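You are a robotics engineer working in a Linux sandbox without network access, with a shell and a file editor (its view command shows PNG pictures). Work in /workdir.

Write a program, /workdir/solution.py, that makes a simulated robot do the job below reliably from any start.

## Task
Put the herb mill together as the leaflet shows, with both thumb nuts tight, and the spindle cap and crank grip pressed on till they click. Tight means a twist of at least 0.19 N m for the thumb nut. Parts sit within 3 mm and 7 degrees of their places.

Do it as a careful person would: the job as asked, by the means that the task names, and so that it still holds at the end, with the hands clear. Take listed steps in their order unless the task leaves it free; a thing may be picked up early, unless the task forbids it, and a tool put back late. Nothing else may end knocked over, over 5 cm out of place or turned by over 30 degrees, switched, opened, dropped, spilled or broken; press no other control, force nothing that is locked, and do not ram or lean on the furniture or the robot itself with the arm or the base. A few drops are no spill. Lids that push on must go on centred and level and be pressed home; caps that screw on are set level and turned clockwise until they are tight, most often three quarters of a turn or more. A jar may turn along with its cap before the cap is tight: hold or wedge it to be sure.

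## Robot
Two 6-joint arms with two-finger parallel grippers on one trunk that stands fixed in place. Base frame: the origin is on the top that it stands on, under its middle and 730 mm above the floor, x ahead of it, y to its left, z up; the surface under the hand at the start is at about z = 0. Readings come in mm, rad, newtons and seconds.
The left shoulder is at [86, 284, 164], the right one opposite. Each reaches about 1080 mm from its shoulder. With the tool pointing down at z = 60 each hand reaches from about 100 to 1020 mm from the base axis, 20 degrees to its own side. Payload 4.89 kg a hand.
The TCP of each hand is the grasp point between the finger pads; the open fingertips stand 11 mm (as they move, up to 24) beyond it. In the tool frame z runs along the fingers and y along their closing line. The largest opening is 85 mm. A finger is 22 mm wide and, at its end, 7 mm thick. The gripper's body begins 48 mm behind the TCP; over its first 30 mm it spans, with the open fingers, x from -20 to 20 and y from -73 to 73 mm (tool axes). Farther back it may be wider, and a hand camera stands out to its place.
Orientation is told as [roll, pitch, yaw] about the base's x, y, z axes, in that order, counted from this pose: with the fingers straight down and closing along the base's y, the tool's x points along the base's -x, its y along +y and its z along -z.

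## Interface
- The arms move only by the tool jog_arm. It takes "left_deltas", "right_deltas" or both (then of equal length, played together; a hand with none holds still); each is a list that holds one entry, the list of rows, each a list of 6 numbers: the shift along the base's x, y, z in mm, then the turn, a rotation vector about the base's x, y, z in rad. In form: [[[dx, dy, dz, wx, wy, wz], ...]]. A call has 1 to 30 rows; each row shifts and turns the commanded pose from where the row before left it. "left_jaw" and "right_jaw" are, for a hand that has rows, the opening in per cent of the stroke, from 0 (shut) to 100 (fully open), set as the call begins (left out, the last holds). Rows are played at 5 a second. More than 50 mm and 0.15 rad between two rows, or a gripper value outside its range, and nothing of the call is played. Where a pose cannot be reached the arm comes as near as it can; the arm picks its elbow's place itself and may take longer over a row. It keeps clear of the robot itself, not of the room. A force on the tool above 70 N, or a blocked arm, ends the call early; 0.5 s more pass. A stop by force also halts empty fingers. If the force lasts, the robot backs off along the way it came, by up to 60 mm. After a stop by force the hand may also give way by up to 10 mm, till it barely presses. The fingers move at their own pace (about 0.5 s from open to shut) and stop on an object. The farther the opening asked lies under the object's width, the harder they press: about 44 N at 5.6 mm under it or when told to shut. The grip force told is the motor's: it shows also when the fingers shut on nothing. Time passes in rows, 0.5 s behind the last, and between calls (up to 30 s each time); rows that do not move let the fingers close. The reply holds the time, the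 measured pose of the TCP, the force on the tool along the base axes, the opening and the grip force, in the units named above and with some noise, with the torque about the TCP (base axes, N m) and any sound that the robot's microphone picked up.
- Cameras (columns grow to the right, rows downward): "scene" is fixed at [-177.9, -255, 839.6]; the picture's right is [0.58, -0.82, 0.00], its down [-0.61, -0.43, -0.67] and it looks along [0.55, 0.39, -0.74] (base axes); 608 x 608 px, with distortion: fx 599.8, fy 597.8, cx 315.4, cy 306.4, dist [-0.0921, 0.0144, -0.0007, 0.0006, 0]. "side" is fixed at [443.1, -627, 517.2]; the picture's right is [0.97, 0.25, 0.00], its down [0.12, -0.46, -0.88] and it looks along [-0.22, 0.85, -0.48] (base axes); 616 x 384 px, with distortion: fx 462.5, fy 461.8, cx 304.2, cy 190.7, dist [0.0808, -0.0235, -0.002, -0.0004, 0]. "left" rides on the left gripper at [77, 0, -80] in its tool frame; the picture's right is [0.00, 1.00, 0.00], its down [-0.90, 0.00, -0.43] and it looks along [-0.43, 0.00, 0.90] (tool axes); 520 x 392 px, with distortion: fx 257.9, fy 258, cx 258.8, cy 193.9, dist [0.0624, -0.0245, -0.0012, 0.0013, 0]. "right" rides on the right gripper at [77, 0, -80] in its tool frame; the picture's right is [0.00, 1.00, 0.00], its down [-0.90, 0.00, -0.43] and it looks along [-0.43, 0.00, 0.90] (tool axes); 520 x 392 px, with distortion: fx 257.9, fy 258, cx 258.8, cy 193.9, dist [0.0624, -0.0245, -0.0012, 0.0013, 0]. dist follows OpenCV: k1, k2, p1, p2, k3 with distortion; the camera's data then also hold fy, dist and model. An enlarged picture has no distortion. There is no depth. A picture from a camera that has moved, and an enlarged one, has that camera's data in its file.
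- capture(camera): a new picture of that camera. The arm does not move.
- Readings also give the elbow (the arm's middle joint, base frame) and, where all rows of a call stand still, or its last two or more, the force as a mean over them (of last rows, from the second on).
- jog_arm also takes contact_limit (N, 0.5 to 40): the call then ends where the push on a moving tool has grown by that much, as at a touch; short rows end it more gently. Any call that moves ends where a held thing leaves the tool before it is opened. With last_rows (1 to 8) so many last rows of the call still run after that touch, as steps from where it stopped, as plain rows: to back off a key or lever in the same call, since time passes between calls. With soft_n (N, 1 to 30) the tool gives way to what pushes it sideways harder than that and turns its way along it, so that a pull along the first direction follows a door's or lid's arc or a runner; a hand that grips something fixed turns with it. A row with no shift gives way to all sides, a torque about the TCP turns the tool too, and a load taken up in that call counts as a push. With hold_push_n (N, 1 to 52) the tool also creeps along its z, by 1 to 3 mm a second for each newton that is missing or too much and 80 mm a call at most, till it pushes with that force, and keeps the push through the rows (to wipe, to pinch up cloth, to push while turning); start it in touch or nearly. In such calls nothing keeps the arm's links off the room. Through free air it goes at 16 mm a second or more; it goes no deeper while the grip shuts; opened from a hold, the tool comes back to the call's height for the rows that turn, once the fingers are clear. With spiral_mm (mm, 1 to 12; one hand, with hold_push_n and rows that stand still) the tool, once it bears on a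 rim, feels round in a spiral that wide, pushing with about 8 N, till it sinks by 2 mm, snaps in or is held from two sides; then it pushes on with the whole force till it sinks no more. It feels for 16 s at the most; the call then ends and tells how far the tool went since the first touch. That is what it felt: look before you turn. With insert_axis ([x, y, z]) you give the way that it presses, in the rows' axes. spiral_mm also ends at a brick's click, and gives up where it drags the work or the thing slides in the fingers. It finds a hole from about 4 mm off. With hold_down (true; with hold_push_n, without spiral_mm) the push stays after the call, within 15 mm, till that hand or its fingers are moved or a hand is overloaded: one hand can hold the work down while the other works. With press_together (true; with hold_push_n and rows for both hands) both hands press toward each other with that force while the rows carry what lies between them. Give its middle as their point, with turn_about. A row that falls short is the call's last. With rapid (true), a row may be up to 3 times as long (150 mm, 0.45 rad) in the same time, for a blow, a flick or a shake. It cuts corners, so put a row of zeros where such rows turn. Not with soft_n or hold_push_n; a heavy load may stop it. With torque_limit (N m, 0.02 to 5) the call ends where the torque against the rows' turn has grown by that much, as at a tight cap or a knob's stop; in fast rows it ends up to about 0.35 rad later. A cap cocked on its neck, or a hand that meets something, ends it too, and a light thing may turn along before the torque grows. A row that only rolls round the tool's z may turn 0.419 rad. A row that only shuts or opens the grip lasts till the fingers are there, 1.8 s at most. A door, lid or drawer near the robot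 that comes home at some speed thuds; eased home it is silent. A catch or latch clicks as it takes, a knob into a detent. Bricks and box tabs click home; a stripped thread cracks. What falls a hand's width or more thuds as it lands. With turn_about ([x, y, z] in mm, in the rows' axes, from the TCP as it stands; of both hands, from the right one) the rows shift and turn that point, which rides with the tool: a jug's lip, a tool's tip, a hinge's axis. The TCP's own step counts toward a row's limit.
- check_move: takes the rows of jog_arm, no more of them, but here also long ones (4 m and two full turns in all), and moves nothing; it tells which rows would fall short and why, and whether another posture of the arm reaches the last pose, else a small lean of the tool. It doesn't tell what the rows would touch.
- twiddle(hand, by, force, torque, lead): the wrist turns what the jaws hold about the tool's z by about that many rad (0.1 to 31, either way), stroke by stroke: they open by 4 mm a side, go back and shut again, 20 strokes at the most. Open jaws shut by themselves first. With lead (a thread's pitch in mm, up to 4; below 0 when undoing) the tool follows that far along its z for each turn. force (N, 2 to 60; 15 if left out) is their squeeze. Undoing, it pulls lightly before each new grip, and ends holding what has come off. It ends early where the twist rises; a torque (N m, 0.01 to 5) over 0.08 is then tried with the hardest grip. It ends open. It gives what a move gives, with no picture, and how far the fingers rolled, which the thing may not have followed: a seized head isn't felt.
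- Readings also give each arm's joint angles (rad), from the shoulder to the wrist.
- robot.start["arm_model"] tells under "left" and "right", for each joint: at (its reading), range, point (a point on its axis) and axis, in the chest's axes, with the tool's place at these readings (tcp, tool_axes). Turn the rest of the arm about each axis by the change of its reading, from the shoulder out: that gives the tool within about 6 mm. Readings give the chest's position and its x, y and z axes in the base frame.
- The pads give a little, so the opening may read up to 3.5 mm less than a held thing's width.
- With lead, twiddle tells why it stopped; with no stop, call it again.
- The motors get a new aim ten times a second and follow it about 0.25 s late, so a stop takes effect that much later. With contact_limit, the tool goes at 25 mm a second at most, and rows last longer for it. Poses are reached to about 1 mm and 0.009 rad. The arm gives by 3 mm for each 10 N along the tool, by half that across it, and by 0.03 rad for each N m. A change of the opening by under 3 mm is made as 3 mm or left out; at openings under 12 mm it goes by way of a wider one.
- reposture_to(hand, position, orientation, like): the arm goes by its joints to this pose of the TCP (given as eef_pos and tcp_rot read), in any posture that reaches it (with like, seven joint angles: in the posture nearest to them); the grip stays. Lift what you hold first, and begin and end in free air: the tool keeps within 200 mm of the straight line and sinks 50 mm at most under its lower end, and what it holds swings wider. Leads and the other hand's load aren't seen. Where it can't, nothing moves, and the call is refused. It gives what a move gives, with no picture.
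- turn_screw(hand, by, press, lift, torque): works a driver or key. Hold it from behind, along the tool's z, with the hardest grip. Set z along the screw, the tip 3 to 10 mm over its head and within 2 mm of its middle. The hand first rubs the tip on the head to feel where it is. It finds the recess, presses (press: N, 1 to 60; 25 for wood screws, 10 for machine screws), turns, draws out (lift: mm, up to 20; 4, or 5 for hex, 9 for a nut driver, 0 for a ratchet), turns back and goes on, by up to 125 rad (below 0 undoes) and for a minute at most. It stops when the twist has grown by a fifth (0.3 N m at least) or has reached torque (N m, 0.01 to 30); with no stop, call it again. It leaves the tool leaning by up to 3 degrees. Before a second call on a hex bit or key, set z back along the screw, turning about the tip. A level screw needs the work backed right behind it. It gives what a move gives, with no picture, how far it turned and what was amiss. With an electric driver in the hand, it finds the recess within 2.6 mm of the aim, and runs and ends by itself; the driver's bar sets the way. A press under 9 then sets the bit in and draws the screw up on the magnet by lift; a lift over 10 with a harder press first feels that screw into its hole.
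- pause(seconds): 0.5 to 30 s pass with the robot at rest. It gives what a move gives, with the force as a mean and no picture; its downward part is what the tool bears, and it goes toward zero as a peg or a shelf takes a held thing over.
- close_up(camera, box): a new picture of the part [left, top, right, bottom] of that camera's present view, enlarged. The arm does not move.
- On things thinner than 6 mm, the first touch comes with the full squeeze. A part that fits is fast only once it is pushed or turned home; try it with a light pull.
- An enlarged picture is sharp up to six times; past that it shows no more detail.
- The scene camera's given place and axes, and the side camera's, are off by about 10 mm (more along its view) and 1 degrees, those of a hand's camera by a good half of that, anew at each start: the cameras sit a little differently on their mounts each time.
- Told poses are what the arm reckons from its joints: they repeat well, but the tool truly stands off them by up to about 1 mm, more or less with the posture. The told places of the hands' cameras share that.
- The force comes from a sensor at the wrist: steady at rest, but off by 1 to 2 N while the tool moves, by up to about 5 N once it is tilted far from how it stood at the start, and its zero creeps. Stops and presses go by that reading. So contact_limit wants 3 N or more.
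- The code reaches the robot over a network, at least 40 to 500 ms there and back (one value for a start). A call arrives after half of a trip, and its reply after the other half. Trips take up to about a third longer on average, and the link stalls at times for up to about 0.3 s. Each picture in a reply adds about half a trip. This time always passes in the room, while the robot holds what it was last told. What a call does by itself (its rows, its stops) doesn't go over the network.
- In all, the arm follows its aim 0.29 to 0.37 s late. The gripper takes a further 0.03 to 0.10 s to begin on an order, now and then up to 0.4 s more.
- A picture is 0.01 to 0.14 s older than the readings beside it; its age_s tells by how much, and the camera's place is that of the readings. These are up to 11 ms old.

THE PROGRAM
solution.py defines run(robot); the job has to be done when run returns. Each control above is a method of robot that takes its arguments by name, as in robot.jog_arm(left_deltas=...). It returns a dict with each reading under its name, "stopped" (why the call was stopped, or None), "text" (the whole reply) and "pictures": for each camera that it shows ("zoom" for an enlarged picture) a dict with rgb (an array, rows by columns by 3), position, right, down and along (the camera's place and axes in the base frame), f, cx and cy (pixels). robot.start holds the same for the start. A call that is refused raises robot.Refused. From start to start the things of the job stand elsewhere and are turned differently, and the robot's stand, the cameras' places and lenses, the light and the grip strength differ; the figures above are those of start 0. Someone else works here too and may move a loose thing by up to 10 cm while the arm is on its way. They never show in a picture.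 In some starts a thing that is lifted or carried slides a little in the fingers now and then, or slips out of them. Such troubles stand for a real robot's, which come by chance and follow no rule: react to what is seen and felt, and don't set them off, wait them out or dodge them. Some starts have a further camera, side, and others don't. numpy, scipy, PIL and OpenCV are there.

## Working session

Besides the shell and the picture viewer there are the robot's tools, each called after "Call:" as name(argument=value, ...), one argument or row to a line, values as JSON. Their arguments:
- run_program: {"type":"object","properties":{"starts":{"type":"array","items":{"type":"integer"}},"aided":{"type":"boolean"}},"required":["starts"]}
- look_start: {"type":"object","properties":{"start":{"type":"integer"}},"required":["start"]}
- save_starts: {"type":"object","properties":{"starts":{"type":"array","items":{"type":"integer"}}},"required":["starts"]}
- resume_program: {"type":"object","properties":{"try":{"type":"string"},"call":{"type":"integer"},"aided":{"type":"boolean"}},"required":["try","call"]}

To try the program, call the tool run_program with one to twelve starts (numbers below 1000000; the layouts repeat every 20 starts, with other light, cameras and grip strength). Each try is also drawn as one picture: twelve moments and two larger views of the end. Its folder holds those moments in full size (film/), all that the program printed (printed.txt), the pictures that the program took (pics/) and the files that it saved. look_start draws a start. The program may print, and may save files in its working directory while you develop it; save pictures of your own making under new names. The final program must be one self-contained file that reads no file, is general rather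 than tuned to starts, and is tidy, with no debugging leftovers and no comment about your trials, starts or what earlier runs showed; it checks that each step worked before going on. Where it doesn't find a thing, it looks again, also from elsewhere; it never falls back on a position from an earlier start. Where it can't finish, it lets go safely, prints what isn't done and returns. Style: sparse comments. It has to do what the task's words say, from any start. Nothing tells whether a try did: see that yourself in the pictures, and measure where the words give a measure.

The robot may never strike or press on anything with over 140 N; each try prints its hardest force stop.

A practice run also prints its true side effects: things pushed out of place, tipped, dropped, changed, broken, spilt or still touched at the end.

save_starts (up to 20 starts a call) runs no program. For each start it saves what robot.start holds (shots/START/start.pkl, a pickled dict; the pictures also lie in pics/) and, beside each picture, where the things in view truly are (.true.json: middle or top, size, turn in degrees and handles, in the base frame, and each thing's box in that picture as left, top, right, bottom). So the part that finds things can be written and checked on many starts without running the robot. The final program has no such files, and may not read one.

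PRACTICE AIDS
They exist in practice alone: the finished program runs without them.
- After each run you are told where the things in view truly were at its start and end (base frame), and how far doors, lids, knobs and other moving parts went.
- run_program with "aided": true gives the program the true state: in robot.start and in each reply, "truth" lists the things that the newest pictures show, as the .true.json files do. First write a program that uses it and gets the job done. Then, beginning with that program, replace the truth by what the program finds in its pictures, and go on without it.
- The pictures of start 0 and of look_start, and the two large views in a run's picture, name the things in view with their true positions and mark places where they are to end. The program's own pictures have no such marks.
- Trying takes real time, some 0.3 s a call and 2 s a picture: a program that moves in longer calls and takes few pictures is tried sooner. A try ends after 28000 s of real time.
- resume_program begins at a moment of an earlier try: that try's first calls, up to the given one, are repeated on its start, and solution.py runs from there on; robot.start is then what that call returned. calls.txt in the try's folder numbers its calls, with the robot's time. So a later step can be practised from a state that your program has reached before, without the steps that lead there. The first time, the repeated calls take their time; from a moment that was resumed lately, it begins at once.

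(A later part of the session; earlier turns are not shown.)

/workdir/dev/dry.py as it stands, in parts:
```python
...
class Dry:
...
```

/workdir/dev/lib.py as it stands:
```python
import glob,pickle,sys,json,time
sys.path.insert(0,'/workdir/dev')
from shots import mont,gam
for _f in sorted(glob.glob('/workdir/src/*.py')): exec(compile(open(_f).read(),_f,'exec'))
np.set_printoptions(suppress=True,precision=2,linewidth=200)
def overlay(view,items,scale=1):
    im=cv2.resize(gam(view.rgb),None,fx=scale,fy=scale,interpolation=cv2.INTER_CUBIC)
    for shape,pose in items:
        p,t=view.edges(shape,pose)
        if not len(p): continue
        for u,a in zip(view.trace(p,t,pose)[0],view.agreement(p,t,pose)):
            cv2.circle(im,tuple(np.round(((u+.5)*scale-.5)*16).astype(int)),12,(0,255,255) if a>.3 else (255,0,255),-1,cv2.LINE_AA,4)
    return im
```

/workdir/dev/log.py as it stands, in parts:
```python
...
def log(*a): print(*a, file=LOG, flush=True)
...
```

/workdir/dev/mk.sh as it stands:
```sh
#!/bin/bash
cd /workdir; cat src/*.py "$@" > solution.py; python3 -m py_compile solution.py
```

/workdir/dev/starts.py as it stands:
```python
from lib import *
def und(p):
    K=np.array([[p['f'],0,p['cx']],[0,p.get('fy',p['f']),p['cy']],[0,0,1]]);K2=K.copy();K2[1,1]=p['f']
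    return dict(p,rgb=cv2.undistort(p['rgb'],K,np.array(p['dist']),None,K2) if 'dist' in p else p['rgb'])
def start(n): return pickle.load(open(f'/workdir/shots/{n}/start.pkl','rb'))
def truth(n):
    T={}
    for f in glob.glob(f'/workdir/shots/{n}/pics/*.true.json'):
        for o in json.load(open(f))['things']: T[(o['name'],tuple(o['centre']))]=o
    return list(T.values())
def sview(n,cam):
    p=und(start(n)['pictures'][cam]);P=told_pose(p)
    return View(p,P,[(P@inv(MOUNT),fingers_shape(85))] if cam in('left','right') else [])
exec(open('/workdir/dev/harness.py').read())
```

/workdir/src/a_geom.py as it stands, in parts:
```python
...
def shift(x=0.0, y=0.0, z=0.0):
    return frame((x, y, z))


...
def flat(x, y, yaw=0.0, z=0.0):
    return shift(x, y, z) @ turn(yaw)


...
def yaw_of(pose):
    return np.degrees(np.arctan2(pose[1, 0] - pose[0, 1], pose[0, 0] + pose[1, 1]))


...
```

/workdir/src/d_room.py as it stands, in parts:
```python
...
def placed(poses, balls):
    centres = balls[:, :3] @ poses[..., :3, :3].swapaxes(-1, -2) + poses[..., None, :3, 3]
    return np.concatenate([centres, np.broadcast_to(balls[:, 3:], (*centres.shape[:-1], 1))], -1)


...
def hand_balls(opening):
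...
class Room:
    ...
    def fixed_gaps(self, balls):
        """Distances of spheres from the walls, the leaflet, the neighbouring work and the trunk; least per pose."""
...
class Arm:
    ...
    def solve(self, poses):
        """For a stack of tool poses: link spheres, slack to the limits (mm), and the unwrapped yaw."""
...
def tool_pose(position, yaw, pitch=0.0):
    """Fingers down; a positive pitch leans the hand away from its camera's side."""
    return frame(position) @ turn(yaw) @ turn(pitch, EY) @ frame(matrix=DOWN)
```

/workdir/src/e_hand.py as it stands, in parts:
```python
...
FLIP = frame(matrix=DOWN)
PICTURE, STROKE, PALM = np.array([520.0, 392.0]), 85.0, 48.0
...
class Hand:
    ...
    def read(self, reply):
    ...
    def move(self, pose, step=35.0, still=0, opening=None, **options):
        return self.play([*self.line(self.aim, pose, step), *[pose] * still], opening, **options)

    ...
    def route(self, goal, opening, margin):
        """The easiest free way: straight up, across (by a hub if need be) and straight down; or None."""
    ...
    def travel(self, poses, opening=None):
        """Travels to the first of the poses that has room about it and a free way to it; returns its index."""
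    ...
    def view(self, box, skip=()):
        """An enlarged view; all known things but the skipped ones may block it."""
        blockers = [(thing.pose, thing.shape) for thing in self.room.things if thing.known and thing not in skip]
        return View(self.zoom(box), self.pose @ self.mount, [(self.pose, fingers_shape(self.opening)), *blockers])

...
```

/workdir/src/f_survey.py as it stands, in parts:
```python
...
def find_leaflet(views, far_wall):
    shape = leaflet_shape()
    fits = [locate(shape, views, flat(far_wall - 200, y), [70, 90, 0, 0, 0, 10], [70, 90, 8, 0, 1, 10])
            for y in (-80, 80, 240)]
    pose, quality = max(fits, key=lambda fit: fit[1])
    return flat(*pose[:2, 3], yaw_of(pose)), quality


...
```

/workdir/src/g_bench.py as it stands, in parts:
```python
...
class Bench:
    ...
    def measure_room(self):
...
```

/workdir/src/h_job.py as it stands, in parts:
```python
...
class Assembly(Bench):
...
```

```bash
cd /workdir && sed -n '/#### DROP cap/,$p' runs/040_start16/log.txt | grep -v "settle<\|go_and_see<\|inspect<identify\|follow<travel<go_and\|overview" | cut -c1-190 | sed -n 1,135p
```

```text
#### DROP cap 90
   fit20 inspect<see cap q0.85 d[-0.2 -0.1  0.   0.   0.   0. ] at [ 167.5 -133.     0. ] yaw 0.0
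#49 t83 follow<take<drop_test l [ 176.2 -126.5   50.7] [  -0.  -35. -135.] w36.0 g0 F[-0.  1. -0.]  left_jaw=42.4 
   fit21 take<drop_test cap q0.84 d[-0.9 -1.   0.   0.   0.   0. ] at [ 166.6 -134.     0. ] yaw 0.0
#51 t86 take<drop_test<run l [ 175.9 -126.6   26.3] [  -0.  -35. -135.] w36.0 g0 F[0. 2. 0.]  contact_limit=7 
#55 t91 set_opening<take<drop_test l [ 176.  -126.5   26.6] [   0.  -35. -135.] w19.6 g44 F[0. 1. 1.]  left_jaw=0 
#56 t93 rise<drop_test<run l [ 176.2 -126.7   66.3] [   0.  -35. -135.] w19.6 g45 F[ 0.  1. -1.]   
      TRUTH cap [169.0, -134.0, 47.0] yaw 12.0 tilt 1 z [40.0, 55.0]
spots 10 0
#58 t101 follow<travel<drop_test l [ 222.3 -100.8   51.8] [ 0. 55.  0.] w19.6 g45 F[-2.  1. -2.]   
      TRUTH cap [204.0, -100.0, 41.0] yaw 90.0 tilt 90 z [27.0, 55.0]
#59 t102 follow<travel<drop_test l [ 222.2 -100.7   51.8] [ 0. 55.  0.] w19.6 g45 F[-2.  1. -2.]   
#60 t104 drop_test<run<run l [ 222.6 -100.7   23.2] [ 0. 55.  0.] w19.6 g45 F[-3.  3.  7.]   
      TRUTH cap [204.0, -100.0, 12.0] yaw 90.0 tilt 90 z [-2.0, 26.0]
#61 t106 set_opening<let_go<drop_test l [ 222.7 -100.7   23.2] [ 0. 55.  0.] w31.6 g0 F[-2.  1. -1.]  left_jaw=37.2 
      TRUTH cap [201.0, -101.0, 10.0] yaw 101.0 tilt 85 z [-4.0, 23.0]
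#62 t108 rise<drop_test<run l [ 222.2 -100.4   51.4] [ 0. 55. -0.] w31.6 g0 F[-2.  1. -2.]   
#### RECOVER cap
   candidates cap fit22 0.68@198,-102 0.36@327,-259 0.31@65,16 0.00@386,46
   fit23 fallen cap 0.57@193,-102,t90,y-0 0.47@205,-102,t90,y180 0.27@201,-102,t0,y0 0.25@202,-102,t180,y0
   fit26 fallen cap 0.17@332,-275,t90,y92 0.14@314,-254,t90,y13 0.13@326,-252,t90,y-167 0.12@326,-260,t90,y-87
      TRUTH cap [120.0, -74.0, 8.0] yaw -104.0 tilt 180 z [0.0, 15.0]
   fit29 fallen cap 0.14@58,7,t90,y27 0.13@64,10,t90,y165 0.13@51,13,t90,y-19 0.13@49,12,t90,y2
   fit32 fallen cap 0.12@205,-103,t90,y-142 0.10@193,-106,t90,y30 0.10@204,-100,t90,y-133 0.09@205,-103,t90,y-164
== sweep 
   candidates cap fit33 0.66@120,-73 0.42@630,-177 0.32@728,-183 0.21@648,-266
   candidates cap fit34 0.66@120,-73 0.42@630,-177 0.32@728,-183 0.21@648,-266
   fit35 fallen cap 0.88@120,-74,t180,y0 0.37@120,-74,t0,y0 0.22@123,-68,t90,y-76 0.21@118,-79,t90,y72
   fit38 fallen cap 0.89@120,-74,t180,y0 0.34@120,-74,t0,y0 0.22@120,-69,t90,y-89 0.21@117,-78,t90,y56
== stand_up cap
#180 t254 follow<take<stand_up l [130.  -79.1  51.2] [  0. -35. 150.] w35.5 g0 F[-1. -0. -1.]  left_jaw=42.4 
   fit39 take<stand_up cap q0.81 d[0.7 0.5 0.  0.  0.  0. ] at [118.8 -73.4  15. ] yaw 0.0
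#182 t257 take<stand_up<find l [130.  -79.2  25.6] [  0. -35. 150.] w35.5 g0 F[-2.  0. -0.]  contact_limit=7 
#186 t263 set_opening<take<stand_up l [129.7 -79.3  26.4] [  0. -35. 150.] w19.2 g45 F[-1. -0.  4.]  left_jaw=0 
      TRUTH cap [118.0, -72.0, 8.0] yaw -90.0 tilt 177 z [0.0, 16.0]
#187 t264 rise<stand_up<find l [129.8 -79.2  49.7] [  0. -35. 150.] w19.2 g45 F[-2.  0. -2.]   
      TRUTH cap [118.0, -72.0, 32.0] yaw -90.0 tilt 177 z [24.0, 40.0]
== set_down 
#189 t275 follow<travel<set_down l [181.4 -85.4  96. ] [  -0.    4. -113.] w0.0 g37 F[-1. -0. -0.]   stopped in row 21 (left hand): the held thing left the tool; the commanded pose is now th
      TRUTH cap [84.0, -139.0, 8.0] yaw -81.0 tilt 0 z [0.0, 15.0]
!! set_down: the cap slipped out of the fingers
!! stand_up: the cap slipped out of the fingers
#190 t277 rise<back_off<drop_test l [181.1 -85.7  96.1] [  -0.    4. -113.] w0.0 g36 F[-1. -0.  0.]   
   candidates cap fit40 0.94@84,-139 0.33@64,18 0.29@322,62 0.24@236,-65
   fit41 fallen cap 0.94@83,-139,t0,y0 0.61@83,-139,t180,y0 0.31@83,-134,t90,y-87 0.30@79,-150,t90,y101
#### DROP grip 90
   fit42 inspect<see grip q0.84 d[-0.1 -0.   0.   0.   0.   0. ] at [ 395.1 -117.7    0. ] yaw 0.0
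#207 t299 follow<take<drop_test l [ 385.3 -120.8   61.7] [ -0. -35.  15.] w42.0 g0 F[ 0. -0.  2.]  left_jaw=49.4 
   fit43 take<drop_test grip q0.44 d[1.2 0.3 0.  0.  0.  0. ] at [ 396.2 -117.4    0. ] yaw 0.0
#209 t302 take<drop_test<run l [ 385.6 -121.    30.2] [  0. -35.  15.] w42.0 g0 F[ 0. -0.  3.]  contact_limit=7 
#213 t308 set_opening<take<drop_test l [ 384.6 -120.6   30.3] [ -0. -35.  15.] w25.6 g44 F[ 0. -1.  2.]  left_jaw=0 
#214 t310 rise<drop_test<run l [ 385.  -120.5   70.2] [ -0. -35.  15.] w25.6 g44 F[ 0. -0.  2.]   
      TRUTH grip [396.0, -117.0, 55.0] yaw 121.0 tilt 1 z [40.0, 71.0]
spots 10 0
#216 t315 follow<travel<drop_test l [ 362.6 -108.2   55.8] [  0.  55. -30.] w25.6 g45 F[-2. -0. -2.]   
      TRUTH grip [351.0, -101.0, 45.0] yaw 59.0 tilt 90 z [29.0, 61.0]
#217 t317 drop_test<run<run l [ 362.8 -108.3   24.1] [  0.  55. -30.] w25.6 g44 F[-2.  0. -1.]   
      TRUTH grip [351.0, -101.0, 13.0] yaw 59.0 tilt 90 z [-3.0, 29.0]
#218 t319 set_opening<let_go<drop_test l [ 362.8 -108.3   24.1] [  0.  55. -30.] w37.9 g0 F[-3.  1. -1.]  left_jaw=44.2 
#219 t320 rise<drop_test<run l [ 362.5 -108.1   53.8] [  0.  55. -30.] w37.9 g0 F[-3.  0. -2.]   
#### RECOVER grip
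   candidates grip fit44 0.56@354,-103 0.35@223,-31 0.25@358,-251 0.23@194,30
   fit45 fallen grip 0.29@338,-92,t90,y-31 0.29@338,-93,t76,y-30 0.26@354,-101,t0,y0 0.22@364,-106,t90,y148
   fit49 fallen grip 0.21@228,-19,t76,y-164 0.20@211,-10,t90,y-64 0.19@228,-19,t76,y-164 0.19@218,-23,t0,y0
   fit51 fallen grip 0.30@362,-260,t90,y90 0.25@361,-266,t76,y89 0.22@358,-229,t90,y-91 0.19@365,-244,t90,y-102
   fit55 fallen grip 0.18@195,25,t90,y113 0.16@192,24,t90,y106 0.15@179,49,t76,y-56 0.13@183,20,t90,y73
== sweep 
   candidates grip fit59 0.31@633,312 0.26@638,548 0.26@629,542 0.17@641,-256
   candidates grip fit60 0.31@633,312 0.26@638,548 0.26@629,542 0.17@641,-256
   fit61 fallen grip 0.10@644,297,t90,y146 0.10@637,318,t90,y-76 0.10@650,322,t90,y-171 0.10@619,313,t90,y-42
   fit65 fallen grip 0.20@633,566,t90,y-39 0.14@633,556,t0,y0 0.14@634,561,t76,y-34 0.13@634,566,t90,y-43
   fit69 fallen grip 0.13@636,543,t0,y0 0.13@637,524,t90,y92 0.12@607,548,t90,y4 0.12@632,551,t76,y-78
== sweep 
   candidates grip fit73 0.33@635,309 0.29@544,-265 0.29@638,549 0.27@647,-195
   candidates grip fit74 0.33@635,309 0.29@544,-265 0.29@638,549 0.27@647,-195
   fit75 fallen grip 0.14@626,313,t90,y-51 0.13@621,310,t90,y-43 0.13@641,315,t90,y-83 0.11@647,292,t90,y136
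      TRUTH leaflet [624.0, -101.0, 133.0] yaw -85.0 tilt 0 z [0.0, 265.0]
   fit79 fallen grip 0.39@529,-260,t90,y5 0.25@561,-269,t90,y-171 0.19@526,-261,t90,y13 0.19@566,-264,t76,y-169
   fit83 fallen grip 0.22@633,557,t0,y0 0.21@634,563,t90,y-41 0.17@634,567,t90,y-44 0.14@656,540,t90,y138
      TRUTH leaflet [603.0, -317.0, 133.0] yaw -84.0 tilt 0 z [0.0, 265.0]
   fit86 fallen grip 0.27@654,-210,t90,y85 0.16@648,-206,t76,y90 0.15@647,-211,t90,y104 0.15@663,-193,t76,y-166
   fit90 fallen grip 0.31@563,-263,t90,y-174 0.29@530,-251,t90,y1 0.28@523,-269,t90,y12 0.18@525,-263,t76,y2
#448 t648 rise<drop_test<run l [ 471.2 -247.9  129. ] [ -0.   0. 170.] w85.2 g0 F[ 0.  0. -0.]   
#### DROP cone 90
   fit91 inspect<see cone q0.88 d[-0.4 -0.3  0.   0.   0.  -1.1] at [376.4 380.6   0. ] yaw 9.5
#455 t665 follow<take<drop_test l [388.3 378.2  54. ] [  0. -35. 174.] w47.2 g0 F[-1.  1. -1.]  left_jaw=55.6 
   fit92 take<drop_test cone q0.62 d[-1.6 -0.1  0.   0.   0.  -0.5] at [374.9 380.2   0. ] yaw 9.0
#457 t668 take<drop_test<run l [387.5 378.5  24.2] [  0. -35. 174.] w47.2 g0 F[-1.  1. -1.]  contact_limit=7 
#461 t674 set_opening<take<drop_test l [388.  378.7  25.8] [ -0. -35. 175.] w31.6 g45 F[1. 2. 4.]  left_jaw=0 
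#462 t675 rise<drop_test<run l [387.4 378.7  63.9] [  0. -35. 175.] w31.6 g45 F[-1.  1. -2.]   
      TRUTH cone [375.0, 380.0, 48.0] yaw -162.0 tilt 0 z [38.0, 58.0]
spots 10 0
#464 t684 follow<travel<drop_test l [396.7 341.6 116.4] [-0. 42. 21.] w31.2 g44 F[-1.  1. -1.]   
      TRUTH cone [385.0, 337.0, 100.0] yaw 78.0 tilt 77 z [78.0, 122.0]
#465 t686 follow<travel<drop_test l [427.8 405.8  59.2] [ 0. 55. -6.] w31.2 g45 F[-2.  1. -2.]   
      TRUTH cone [412.0, 408.0, 46.0] yaw 87.0 tilt 90 z [26.0, 66.0]
#466 t689 drop_test<run<run l [427.3 407.   29. ] [ 0. 55. -6.] w31.2 g45 F[-2.  1.  2.]   
      TRUTH cone [411.0, 409.0, 16.0] yaw 87.0 tilt 90 z [-5.0, 36.0]
#467 t690 set_opening<let_go<drop_test l [427.4 407.1  28.1] [-0. 55. -6.] w43.6 g0 F[-2.  1. -1.]  left_jaw=50.8 
      TRUTH cone [411.0, 405.0, 16.0] yaw 86.0 tilt 90 z [-6.0, 38.0]
#468 t692 rise<drop_test<run l [426.7 406.9  66.1] [-0. 55. -6.] w43.9 g0 F[-2.  1. -2.]   
#### RECOVER cone
   candidates cone fit93 0.26@406,397 0.26@520,470 0.17@371,262 0.15@467,286
   fit94 fallen cone 0.33@406,405,t180,y0 0.22@408,411,t120,y-102 0.20@403,406,t120,y1 0.20@404,400,t120,y47
   fit97 fallen cone 0.08@520,476,t180,y0 0.06@526,471,t120,y-77 0.06@532,472,t120,y156 0.05@506,470,t120,y-14
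== sweep 
      TRUTH leaflet [603.0, -326.0, 133.0] yaw -84.0 tilt 0 z [0.0, 265.0]
   candidates cone fit100 0.31@737,-239 0.16@466,551 0.13@628,-213 0.10@541,334
   candidates grip fit101 0.53@409,404 0.24@628,541 0.22@727,-216 0.20@727,-235
   candidates cone fit102 0.31@737,-239 0.16@466,551 0.13@628,-213 0.10@541,334
   candidates grip fit103 0.53@409,404 0.24@628,541 0.22@727,-216 0.20@727,-235
   fit104 fallen grip 0.25@412,406,t0,y0 0.23@395,416,t76,y-34 0.20@398,418,t76,y-44 0.19@400,391,t76,y66
   fit107 fallen grip 0.12@633,520,t90,y76 0.11@636,538,t0,y0 0.11@632,521,t90,y73 0.11@649,537,t76,y175
== sweep 
   candidates cone fit110 0.22@649,314 0.16@314,-235 0.16@567,-210 0.15@206,510
   candidates grip fit111 0.40@410,406 0.34@637,309 0.28@514,-252 0.25@631,537
   candidates cone fit112 0.22@649,314 0.16@314,-235 0.16@567,-210 0.15@206,510
   fit113 fallen cone 0.08@650,308,t180,y0 0.07@647,313,t120,y134 0.06@643,322,t120,y-61 0.05@646,306,t120,y46
   candidates grip fit116 0.40@410,406 0.34@637,309 0.28@514,-252 0.25@631,537
   fit117 fallen grip 0.40@410,405,t0,y0 0.29@408,390,t76,y81 0.25@409,392,t90,y89 0.25@408,394,t76,y72
   fit121 fallen grip 0.11@616,321,t90,y-27 0.09@653,299,t90,y142 0.08@647,292,t90,y136 0.08@621,318,t90,y-5
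   fit125 fallen grip 0.21@512,-245,t0,y0 0.20@528,-256,t90,y-177 0.19@520,-259,t76,y109 0.19@510,-264,t76,y81
   fit128 fallen grip 0.16@629,545,t0,y0 0.16@626,528,t90,y94 0.14@622,530,t76,y64 0.14@615,553,t76,y-33
#683 t984 rise<drop_test<run l [629.5 521.3 102.1] [   0.   35. -110.] w85.2 g0 F[-1. -1.  0.]   
#### DROP spring 90
   fit131 inspect<see spring q0.72 d[0. 0. 0. 0. 0. 0.] at [177.9  44.2   0. ] yaw 0.0
#689 t997 follow<take<drop_test l [187.2  49.1  46.6] [   0.  -35. -150.] w31.2 g0 F[-0.  1. -1.]  left_jaw=36.2 
   fit132 take<drop_test spring q0.74 d[-1.9 -1.3  0.   0.   0.   0. ] at [176.   42.9   0. ] yaw 0.0
#691 t999 take<drop_test<run l [187.2  49.2  26. ] [   0.  -35. -150.] w31.2 g0 F[-0.  2. -0.]  contact_limit=7 
#695 t1005 set_opening<take<drop_test l [187.4  49.5  26.7] [   0.  -35. -150.] w15.1 g45 F[-0.  2.  2.]  left_jaw=0 
#696 t1007 rise<drop_test<run l [187.4  49.6  65.1] [   0.  -35. -150.] w15.1 g45 F[-0.  1. -1.]   
      TRUTH spring [178.0, 44.0, 44.0] yaw -15.0 tilt 0 z [38.0, 50.0]
spots 10 3
#698 t1013 follow<travel<drop_test l [209.5  56.4  53.3] [  0.  55. 165.] w15.1 g45 F[2. 0. 4.]   
      TRUTH spring [230.0, 51.0, 42.0] yaw -105.0 tilt 90 z [31.0, 53.0]
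```

View /workdir/runs/040_start16/film.png

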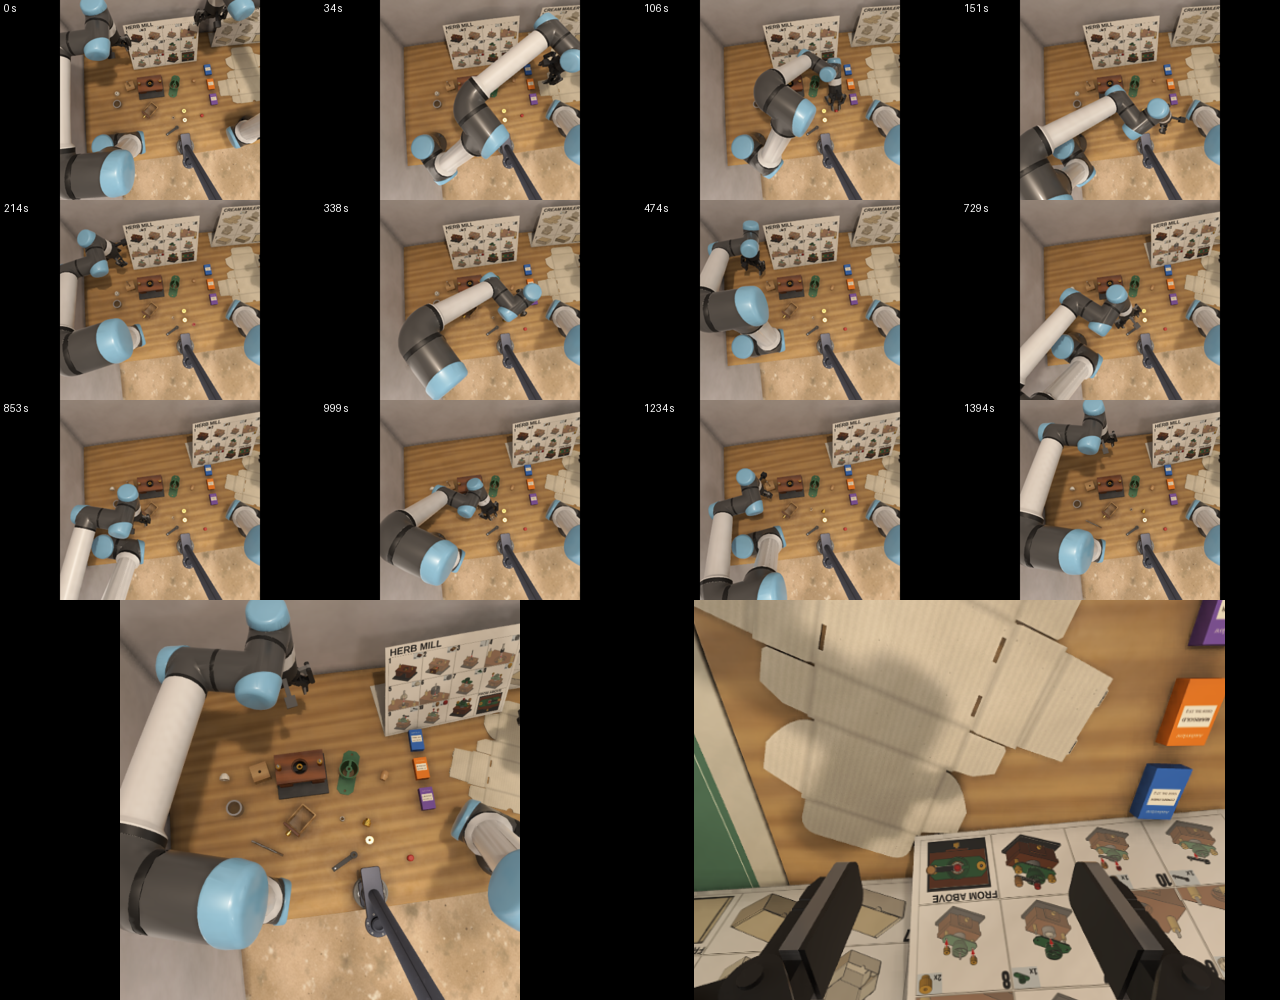

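```bash
cd /workdir && grep -n "room \|TRUTH leaflet" runs/040_start16/log.txt | cut -c1-160; n=$(grep -n "fit75 " runs/040_start16/log.txt | cut -d: -f1); sed -n "$((n-4)),$((n+36))p" runs/040_start16/log.txt | grep -v inspect.identify\ [a-z]*\ q | cut -c1-200; grep -n "LEAFLET" src/b_shapes.py; grep -n "def leaflet_shape" -A14 src/b_shapes.py
```

```text
14:      TRUTH leaflet [625.0, 50.0, 133.0] yaw -89.0 tilt 0 z [0.0, 265.0]
17:#10 t11 follow<travel<measure_room r [ 390.1 -479.7  254. ] [0. 0. 0.] w85.2 g0 F[-0.  0. -0.]   
50:   room [528.5  47.7   0.    0.    0.    1.3] 746.0 594.0
284:      TRUTH leaflet [624.0, -101.0, 133.0] yaw -85.0 tilt 0 z [0.0, 265.0]
297:      TRUTH leaflet [603.0, -317.0, 133.0] yaw -84.0 tilt 0 z [0.0, 265.0]
363:      TRUTH leaflet [603.0, -326.0, 133.0] yaw -84.0 tilt 0 z [0.0, 265.0]
   candidates grip fit74 0.33@635,309 0.29@544,-265 0.29@638,549 0.27@647,-195
#427 t590 follow<travel<go_and_see l [557.2 340.4 151.4] [ -0.   4. 111.] w85.2 g0 F[0. 0. 1.]  left_jaw=100 
#428 t593 follow<travel<go_and_see l [563.8 321.8 144.5] [  0.  -0. 170.] w85.2 g0 F[-0.  0.  1.]  left_jaw=100 
#429 t594 go_and_see<inspect<identify l [563.8 321.8 144.5] [  0.  -0. 170.] w85.2 g0 F[-0.  0.  1.]   
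   fit75 fallen grip 0.14@626,313,t90,y-51 0.13@621,310,t90,y-43 0.13@641,315,t90,y-83 0.11@647,292,t90,y136
#432 t605 follow<travel<go_and_see l [503.5 -62.4 123.3] [ -0.   0. -70.] w85.2 g0 F[-0.  1.  0.]  left_jaw=100 
      TRUTH leaflet [624.0, -101.0, 133.0] yaw -85.0 tilt 0 z [0.0, 265.0]
#433 t610 follow<travel<go_and_see l [ 473.2 -254.5   98.5] [ -0.   0. 170.] w85.2 g0 F[-0. -0.  0.]  left_jaw=100 
#434 t611 go_and_see<inspect<identify l [ 473.2 -254.5   98.5] [ -0.   0. 170.] w85.2 g0 F[-0. -0.  0.]   
   fit79 fallen grip 0.39@529,-260,t90,y5 0.25@561,-269,t90,y-171 0.19@526,-261,t90,y13 0.19@566,-264,t76,y-169
#437 t622 follow<travel<go_and_see l [621.7 522.7  69.7] [   0.   45. -130.] w85.2 g0 F[-1. -2.  1.]  left_jaw=100 
#438 t623 go_and_see<inspect<identify l [621.7 522.6  69.7] [   0.   45. -130.] w85.2 g0 F[-1. -1.  1.]   
   fit83 fallen grip 0.22@633,557,t0,y0 0.21@634,563,t90,y-41 0.17@634,567,t90,y-44 0.14@656,540,t90,y138
#441 t635 follow<travel<go_and_see l [ 574.9 -184.7  209.6] [ -0.   0. 170.] w85.2 g0 F[-0.  0.  1.]  left_jaw=100 
      TRUTH leaflet [603.0, -317.0, 133.0] yaw -84.0 tilt 0 z [0.0, 265.0]
#442 t636 go_and_see<inspect<identify l [ 574.9 -184.7  209.6] [ -0.   0. 170.] w85.2 g0 F[-0.  0.  1.]   
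   fit86 fallen grip 0.27@654,-210,t90,y85 0.16@648,-206,t76,y90 0.15@647,-211,t90,y104 0.15@663,-193,t76,y-166
#445 t642 follow<travel<go_and_see l [ 471.4 -248.    99.5] [ -0.   0. 170.] w85.2 g0 F[0. 0. 0.]  left_jaw=100 
#446 t644 go_and_see<inspect<see l [ 471.4 -247.9   99.5] [ -0.   0. 170.] w85.2 g0 F[0. 0. 0.]   
   fit90 fallen grip 0.31@563,-263,t90,y-174 0.29@530,-251,t90,y1 0.28@523,-269,t90,y12 0.18@525,-263,t76,y2
#448 t648 rise<drop_test<run l [ 471.2 -247.9  129. ] [ -0.   0. 170.] w85.2 g0 F[ 0.  0. -0.]   
#### DROP cone 90
#450 t656 follow<travel<go_and_see l [360.2 177.7 129.1] [ 0. -0. 50.] w85.2 g0 F[-0. -0.  0.]  left_jaw=100 
#451 t661 follow<travel<go_and_see l [304.4 391.7  82.2] [  0.   0. 170.] w85.2 g0 F[-0. -0.  1.]  left_jaw=100 
#452 t662 go_and_see<inspect<see l [304.3 391.7  82.2] [  0.   0. 170.] w85.2 g0 F[-0. -0.  0.]   
   fit91 inspect<see cone q0.88 d[-0.4 -0.3  0.   0.   0.  -1.1] at [376.4 380.6   0. ] yaw 9.5
#455 t665 follow<take<drop_test l [388.3 378.2  54. ] [  0. -35. 174.] w47.2 g0 F[-1.  1. -1.]  left_jaw=55.6 
   fit92 take<drop_test cone q0.62 d[-1.6 -0.1  0.   0.   0.  -0.5] at [374.9 380.2   0. ] yaw 9.0
#457 t668 take<drop_test<run l [387.5 378.5  24.2] [  0. -35. 174.] w47.2 g0 F[-1.  1. -1.]  contact_limit=7 
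#458 t670 settle<take<drop_test l [387.5 378.4  24.3] [  0. -35. 174.] w47.2 g0 F[-1.  1. -0.]   
112:LEAFLET_LEAN, LEAFLET_HALF, LEAFLET_TOP = np.radians(59.0), 216.0, 266.0
208:    shape, up = Shape(7.0), np.array([np.cos(LEAFLET_LEAN), 0, np.sin(LEAFLET_LEAN)])
206:def leaflet_shape():
207-    """The card's border and ruled lines; its origin is the middle of its lower edge."""
208-    shape, up = Shape(7.0), np.array([np.cos(LEAFLET_LEAN), 0, np.sin(LEAFLET_LEAN)])
209-    for height in (0, 93, 178, 263, 300):
210-        shape.line(height * up - 205 * EY, height * up + 205 * EY)
211-    for y in (-210, -100.5, 0, 100.5, 210):
212-        shape.line(y * EY, y * EY + 263 * up)
213-    return shape
214-
215-
216-def turned(profile, rims, spacing=1.5):
217-    shape = Shape(spacing).lathe(profile)
218-    for radius, z in rims:
219-        shape.circle(radius, z)
220-    return shape
```

```bash
cd /workdir && cat > /tmp/rp.py <<'E'
import sys
sys.argv=sys.argv[:1]; __name__='x'
exec(open('/workdir/dev/dry.py').read())
R=Dry(16); A=Assembly(R); room=A.room
room.far_wall,room.left_wall,room.leaflet=746.,594.,flat(528.5,47.7,1.3)
pool=list(R.room.things)
for t in A.things:
    m=[o for o in pool if o.kind==t.kind]
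    if m: t.pose,t.known=m[0].pose,True; pool.remove(m[0])
A.idle.travel([tool_pose(A.idle.arm.shoulder + (x, -60, 90), 0) for x in (330, 400)])
h=A.hand; h.aim=h.pose=tool_pose((563.8,321.8,144.5),170); h.opening=85
p=h.route(tool_pose((473.2,-254.5,98.5),170),85,12) or h.route(tool_pose((473.2,-254.5,98.5),170),85,5)
box=np.array([(x,y,z,0.) for x in(-20,20) for y in(-73,73) for z in(-48,-78)])
for q in p[:32]:
    b=placed(q,hand_balls(85)); g=[room.fixed_gaps(b[i:i+1]) for i in range(len(b))]
    print(q[:3,3],round(yaw_of(q@FLIP)),round(min(g),1),hand_balls(85)[np.argmin(g)],'box',round(room.fixed_gaps(placed(q,box)),1),'links',room.fixed_gaps(h.arm.solve(q[None])[0][:,4:]))
E
python3 /tmp/rp.py
```

```text
[563.8 321.8 158.5] 170 25.6 [ 79.   0. -88.  23.] box 66.2 links [77.77]
[563.8 321.8 158.5] 170 25.6 [ 79.   0. -88.  23.] box 66.2 links [77.77]
[561.79 308.99 157.17] 162 11.1 [ 79.   0. -88.  23.] box 76.6 links [87.8]
[559.77 296.19 155.83] 154 10.8 [ 79.   0. -88.  23.] box 86.8 links [90.32]
[557.76 283.38 154.5 ] 146 17.0 [ 79.   0. -88.  23.] box 71.3 links [89.24]
[555.75 270.57 153.17] 138 24.2 [ 79.   0. -88.  23.] box 50.0 links [89.35]
[553.73 257.77 151.83] 130 18.5 [  6.   -45.8    5.48   5.  ] box 29.4 links [90.5]
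[551.72 244.96 150.5 ] 122 9.6 [  6.   -45.8    5.48   5.  ] box 16.0 links [91.79]
[549.71 232.15 149.17] 114 9.0 [  6.   -45.8    5.48   5.  ] box 15.4 links [93.08]
[547.69 219.35 147.83] 106 9.3 [  6.   -45.8    5.48   5.  ] box 16.2 links [94.37]
[545.68 206.54 146.5 ] 98 10.1 [  0.   -66.5  -39.02  11.  ] box 18.2 links [95.65]
[543.67 193.73 145.17] 90 11.0 [  0.   -66.5  -39.02  11.  ] box 20.7 links [96.94]
[541.65 180.93 143.83] 82 12.8 [ -6.   -45.8    5.48   5.  ] box 20.4 links [98.23]
[539.64 168.12 142.5 ] 74 14.7 [ -6.   -45.8    5.48   5.  ] box 21.4 links [99.52]
[537.63 155.31 141.17] 66 17.3 [ -6.   -45.8    5.48   5.  ] box 23.6 links [100.8]
[535.61 142.51 139.83] 58 20.6 [ -6.   -45.8    5.48   5.  ] box 27.1 links [102.09]
[533.6 129.7 138.5] 50 24.7 [ -6.   -45.8    5.48   5.  ] box 31.8 links [103.38]
[531.59 116.89 137.17] 42 29.3 [ -6.   -45.8    5.48   5.  ] box 37.6 links [104.67]
[529.57 104.09 135.83] 34 34.6 [ -6.   -45.8    5.48   5.  ] box 44.4 links [105.95]
[527.56  91.28 134.5 ] 26 40.3 [ -6.   -45.8    5.48   5.  ] box 52.2 links [107.24]
[525.55  78.47 133.17] 18 46.5 [ -6.   -45.8    5.48   5.  ] box 60.8 links [108.53]
[523.53  65.67 131.83] 10 53.0 [ -6.   -45.8    5.48   5.  ] box 70.1 links [109.82]
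[521.52  52.86 130.5 ] 2 59.6 [ -6.   -45.8    5.48   5.  ] box 79.9 links [111.1]
[519.51  40.05 129.17] -6 56.5 [-6.   45.8   5.48  5.  ] box 74.1 links [112.39]
[517.49  27.25 127.83] -14 52.5 [-6.   45.8   5.48  5.  ] box 67.3 links [113.68]
[515.48  14.44 126.5 ] -22 48.9 [-6.   45.8   5.48  5.  ] box 61.2 links [114.97]
[513.47   1.63 125.17] -30 45.6 [-6.   45.8   5.48  5.  ] box 55.8 links [116.26]
[511.45 -11.17 123.83] -38 42.9 [-6.   45.8   5.48  5.  ] box 51.4 links [117.54]
[509.44 -23.98 122.5 ] -46 40.7 [-6.   45.8   5.48  5.  ] box 47.9 links [118.83]
[507.43 -36.79 121.17] -54 39.1 [-6.   45.8   5.48  5.  ] box 45.6 links [120.12]
[505.41 -49.59 119.83] -62 38.2 [-6.   45.8   5.48  5.  ] box 44.5 links [121.41]
[503.4 -62.4 118.5] -70 38.0 [-6.   45.8   5.48  5.  ] box 44.6 links [122.69]
```

```bash
cd /workdir && cat > /tmp/probe.py <<'E'


def probe(self):
    self.measure_room(); hand = self.hand; room = self.room
    for name, yaw, z in (('finger', 90, 150), ('camera', 180, 150), ('camera aslant', 150, 150), ('finger low', 90, 110)):
        room.leaflet, q = find_leaflet([hand.view((0, 0, *PICTURE))], room.far_wall) if name == 'finger' and False else (room.leaflet, 1)
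        def at(x): return tool_pose((x, 100, z), yaw)
        gap = lambda x: room.fixed_gaps(placed(at(x), hand_balls(85)))
        x = 400
        while gap(x) > 28: x += 1
        hand.travel([at(x)], 85)
        def where():
            t = [o for o in hand.reply.get('truth') or () if o['name'] == 'leaflet']
            return t and (t[0]['centre'], t[0]['yaw'])
        first = None
        for k in range(22):
            hand.move(at(x + 2 * k), still=1)
            w = where(); first = first or w
            log('PROBE', name, x + 2 * k, round(gap(x + 2 * k), 1), w, hand.reply['left_ft_force'])
            if w and w != first: break
        print(name, 'moved at gap', round(gap(x + 2 * k), 1), first, w)
        if w: room.leaflet = shift(w[0][0] - first[0][0], 0) @ room.leaflet
        hand.move(at(x - 40), still=1)
Assembly.steps = lambda self: [('probe', lambda: probe(self))]
E
dev/mk.sh dev/log.py /tmp/probe.py
```

```text
(no output)
```

Call:
run_program(
  starts=[16],
  aided=true,
)

```text
start 16: the program ran to its end; ended at 80 s after 56 calls; force stops 0; side effects: none; picture: runs/041_start16/film.png
truly, at the start (base frame, mm): mill housing middle [386.0, 161.0, 52.0], turned -90.0 degrees; catch drawer middle [236.0, 187.0, 19.0], turned -138.0 degrees; spindle middle [410.0, 289.0, 59.0], turned -77.0 degrees; burr spring middle [178.0, 45.0, 6.0], turned -15.0 degrees; cone burr middle [376.0, 381.0, 10.0], turned -162.0 degrees; ring burr middle [304.0, 379.0, 15.0], turned -53.0 degrees; hopper middle [379.0, 10.0, 21.0], turned -19.0 degrees; crank middle [100.0, 61.0, 10.0], turned 118.0 degrees; thumb nut middle [153.0, -22.0, 11.0], turned -44.0 degrees; thumb nut middle [209.0, -25.0, 11.0], turned 112.0 degrees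; spindle cap middle [168.0, -133.0, 8.0], turned 12.0 degrees; crank grip middle [395.0, -117.0, 16.0], turned 121.0 degrees; leaflet middle [625.0, 50.0, 133.0], turned -89.0 degrees; spindle stand middle [410.0, 289.0, 15.0], turned -77.0 degrees; cornflower tea packet middle [460.0, -222.0, 10.0], turned -90.0 degrees; marigold tea packet middle [360.0, -222.0, 10.0], turned -90.0 degrees
truly, at the end (base frame, mm): mill housing middle [386.0, 161.0, 52.0], turned -90.0 degrees; catch drawer middle [236.0, 187.0, 19.0], turned -138.0 degrees; spindle middle [410.0, 289.0, 59.0], turned -77.0 degrees; burr spring middle [178.0, 45.0, 6.0], turned -15.0 degrees; cone burr middle [376.0, 381.0, 10.0], turned -162.0 degrees; ring burr middle [304.0, 379.0, 15.0], turned -53.0 degrees; hopper middle [379.0, 10.0, 21.0], turned -19.0 degrees; crank middle [100.0, 61.0, 10.0], turned 118.0 degrees; thumb nut middle [153.0, -22.0, 11.0], turned -44.0 degrees; thumb nut middle [209.0, -25.0, 11.0], turned 112.0 degrees; spindle cap middle [168.0, -133.0, 8.0], turned 12.0 degrees; crank grip middle [395.0, -117.0, 16.0], turned 121.0 degrees; leaflet middle [627.0, 51.0, 133.0], turned -89.0 degrees; cream mailer back wall middle [412.0, -490.0, 2.0], turned to -0.0 degrees (shut 90.0, open 0.0); cream mailer middle [327.0, -490.0, 2.0], turned -90.0 degrees; cream mailer left back ear middle [411.0, -375.0, 2.0], turned to 0.0 degrees (shut 90.0, open 0.0)
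truly, parts that move: cream mailer back wall turns from 90 (shut) to 0 (open) degrees: -0 at the start, -0 to -0 on the way, -0 at the end; cream mailer left back ear turns from 90 (shut) to 0 (open) degrees: 0 at the start, 0 to 0 on the way, 0 at the end; cream mailer lid turns from 90 (shut) to 0 (open) degrees: -0 at the start, -0 to -0 on the way, -0 at the end
finger moved at gap 5.7 ([625.0, 50.0, 133.0], -89.0) ([626.0, 50.0, 133.0], -89.0)
camera moved at gap -8.1 ([626.0, 50.0, 133.0], -89.0) ([627.0, 51.0, 133.0], -89.0)
Stopped while probe: the left hand has no free way. Not done: probe
```

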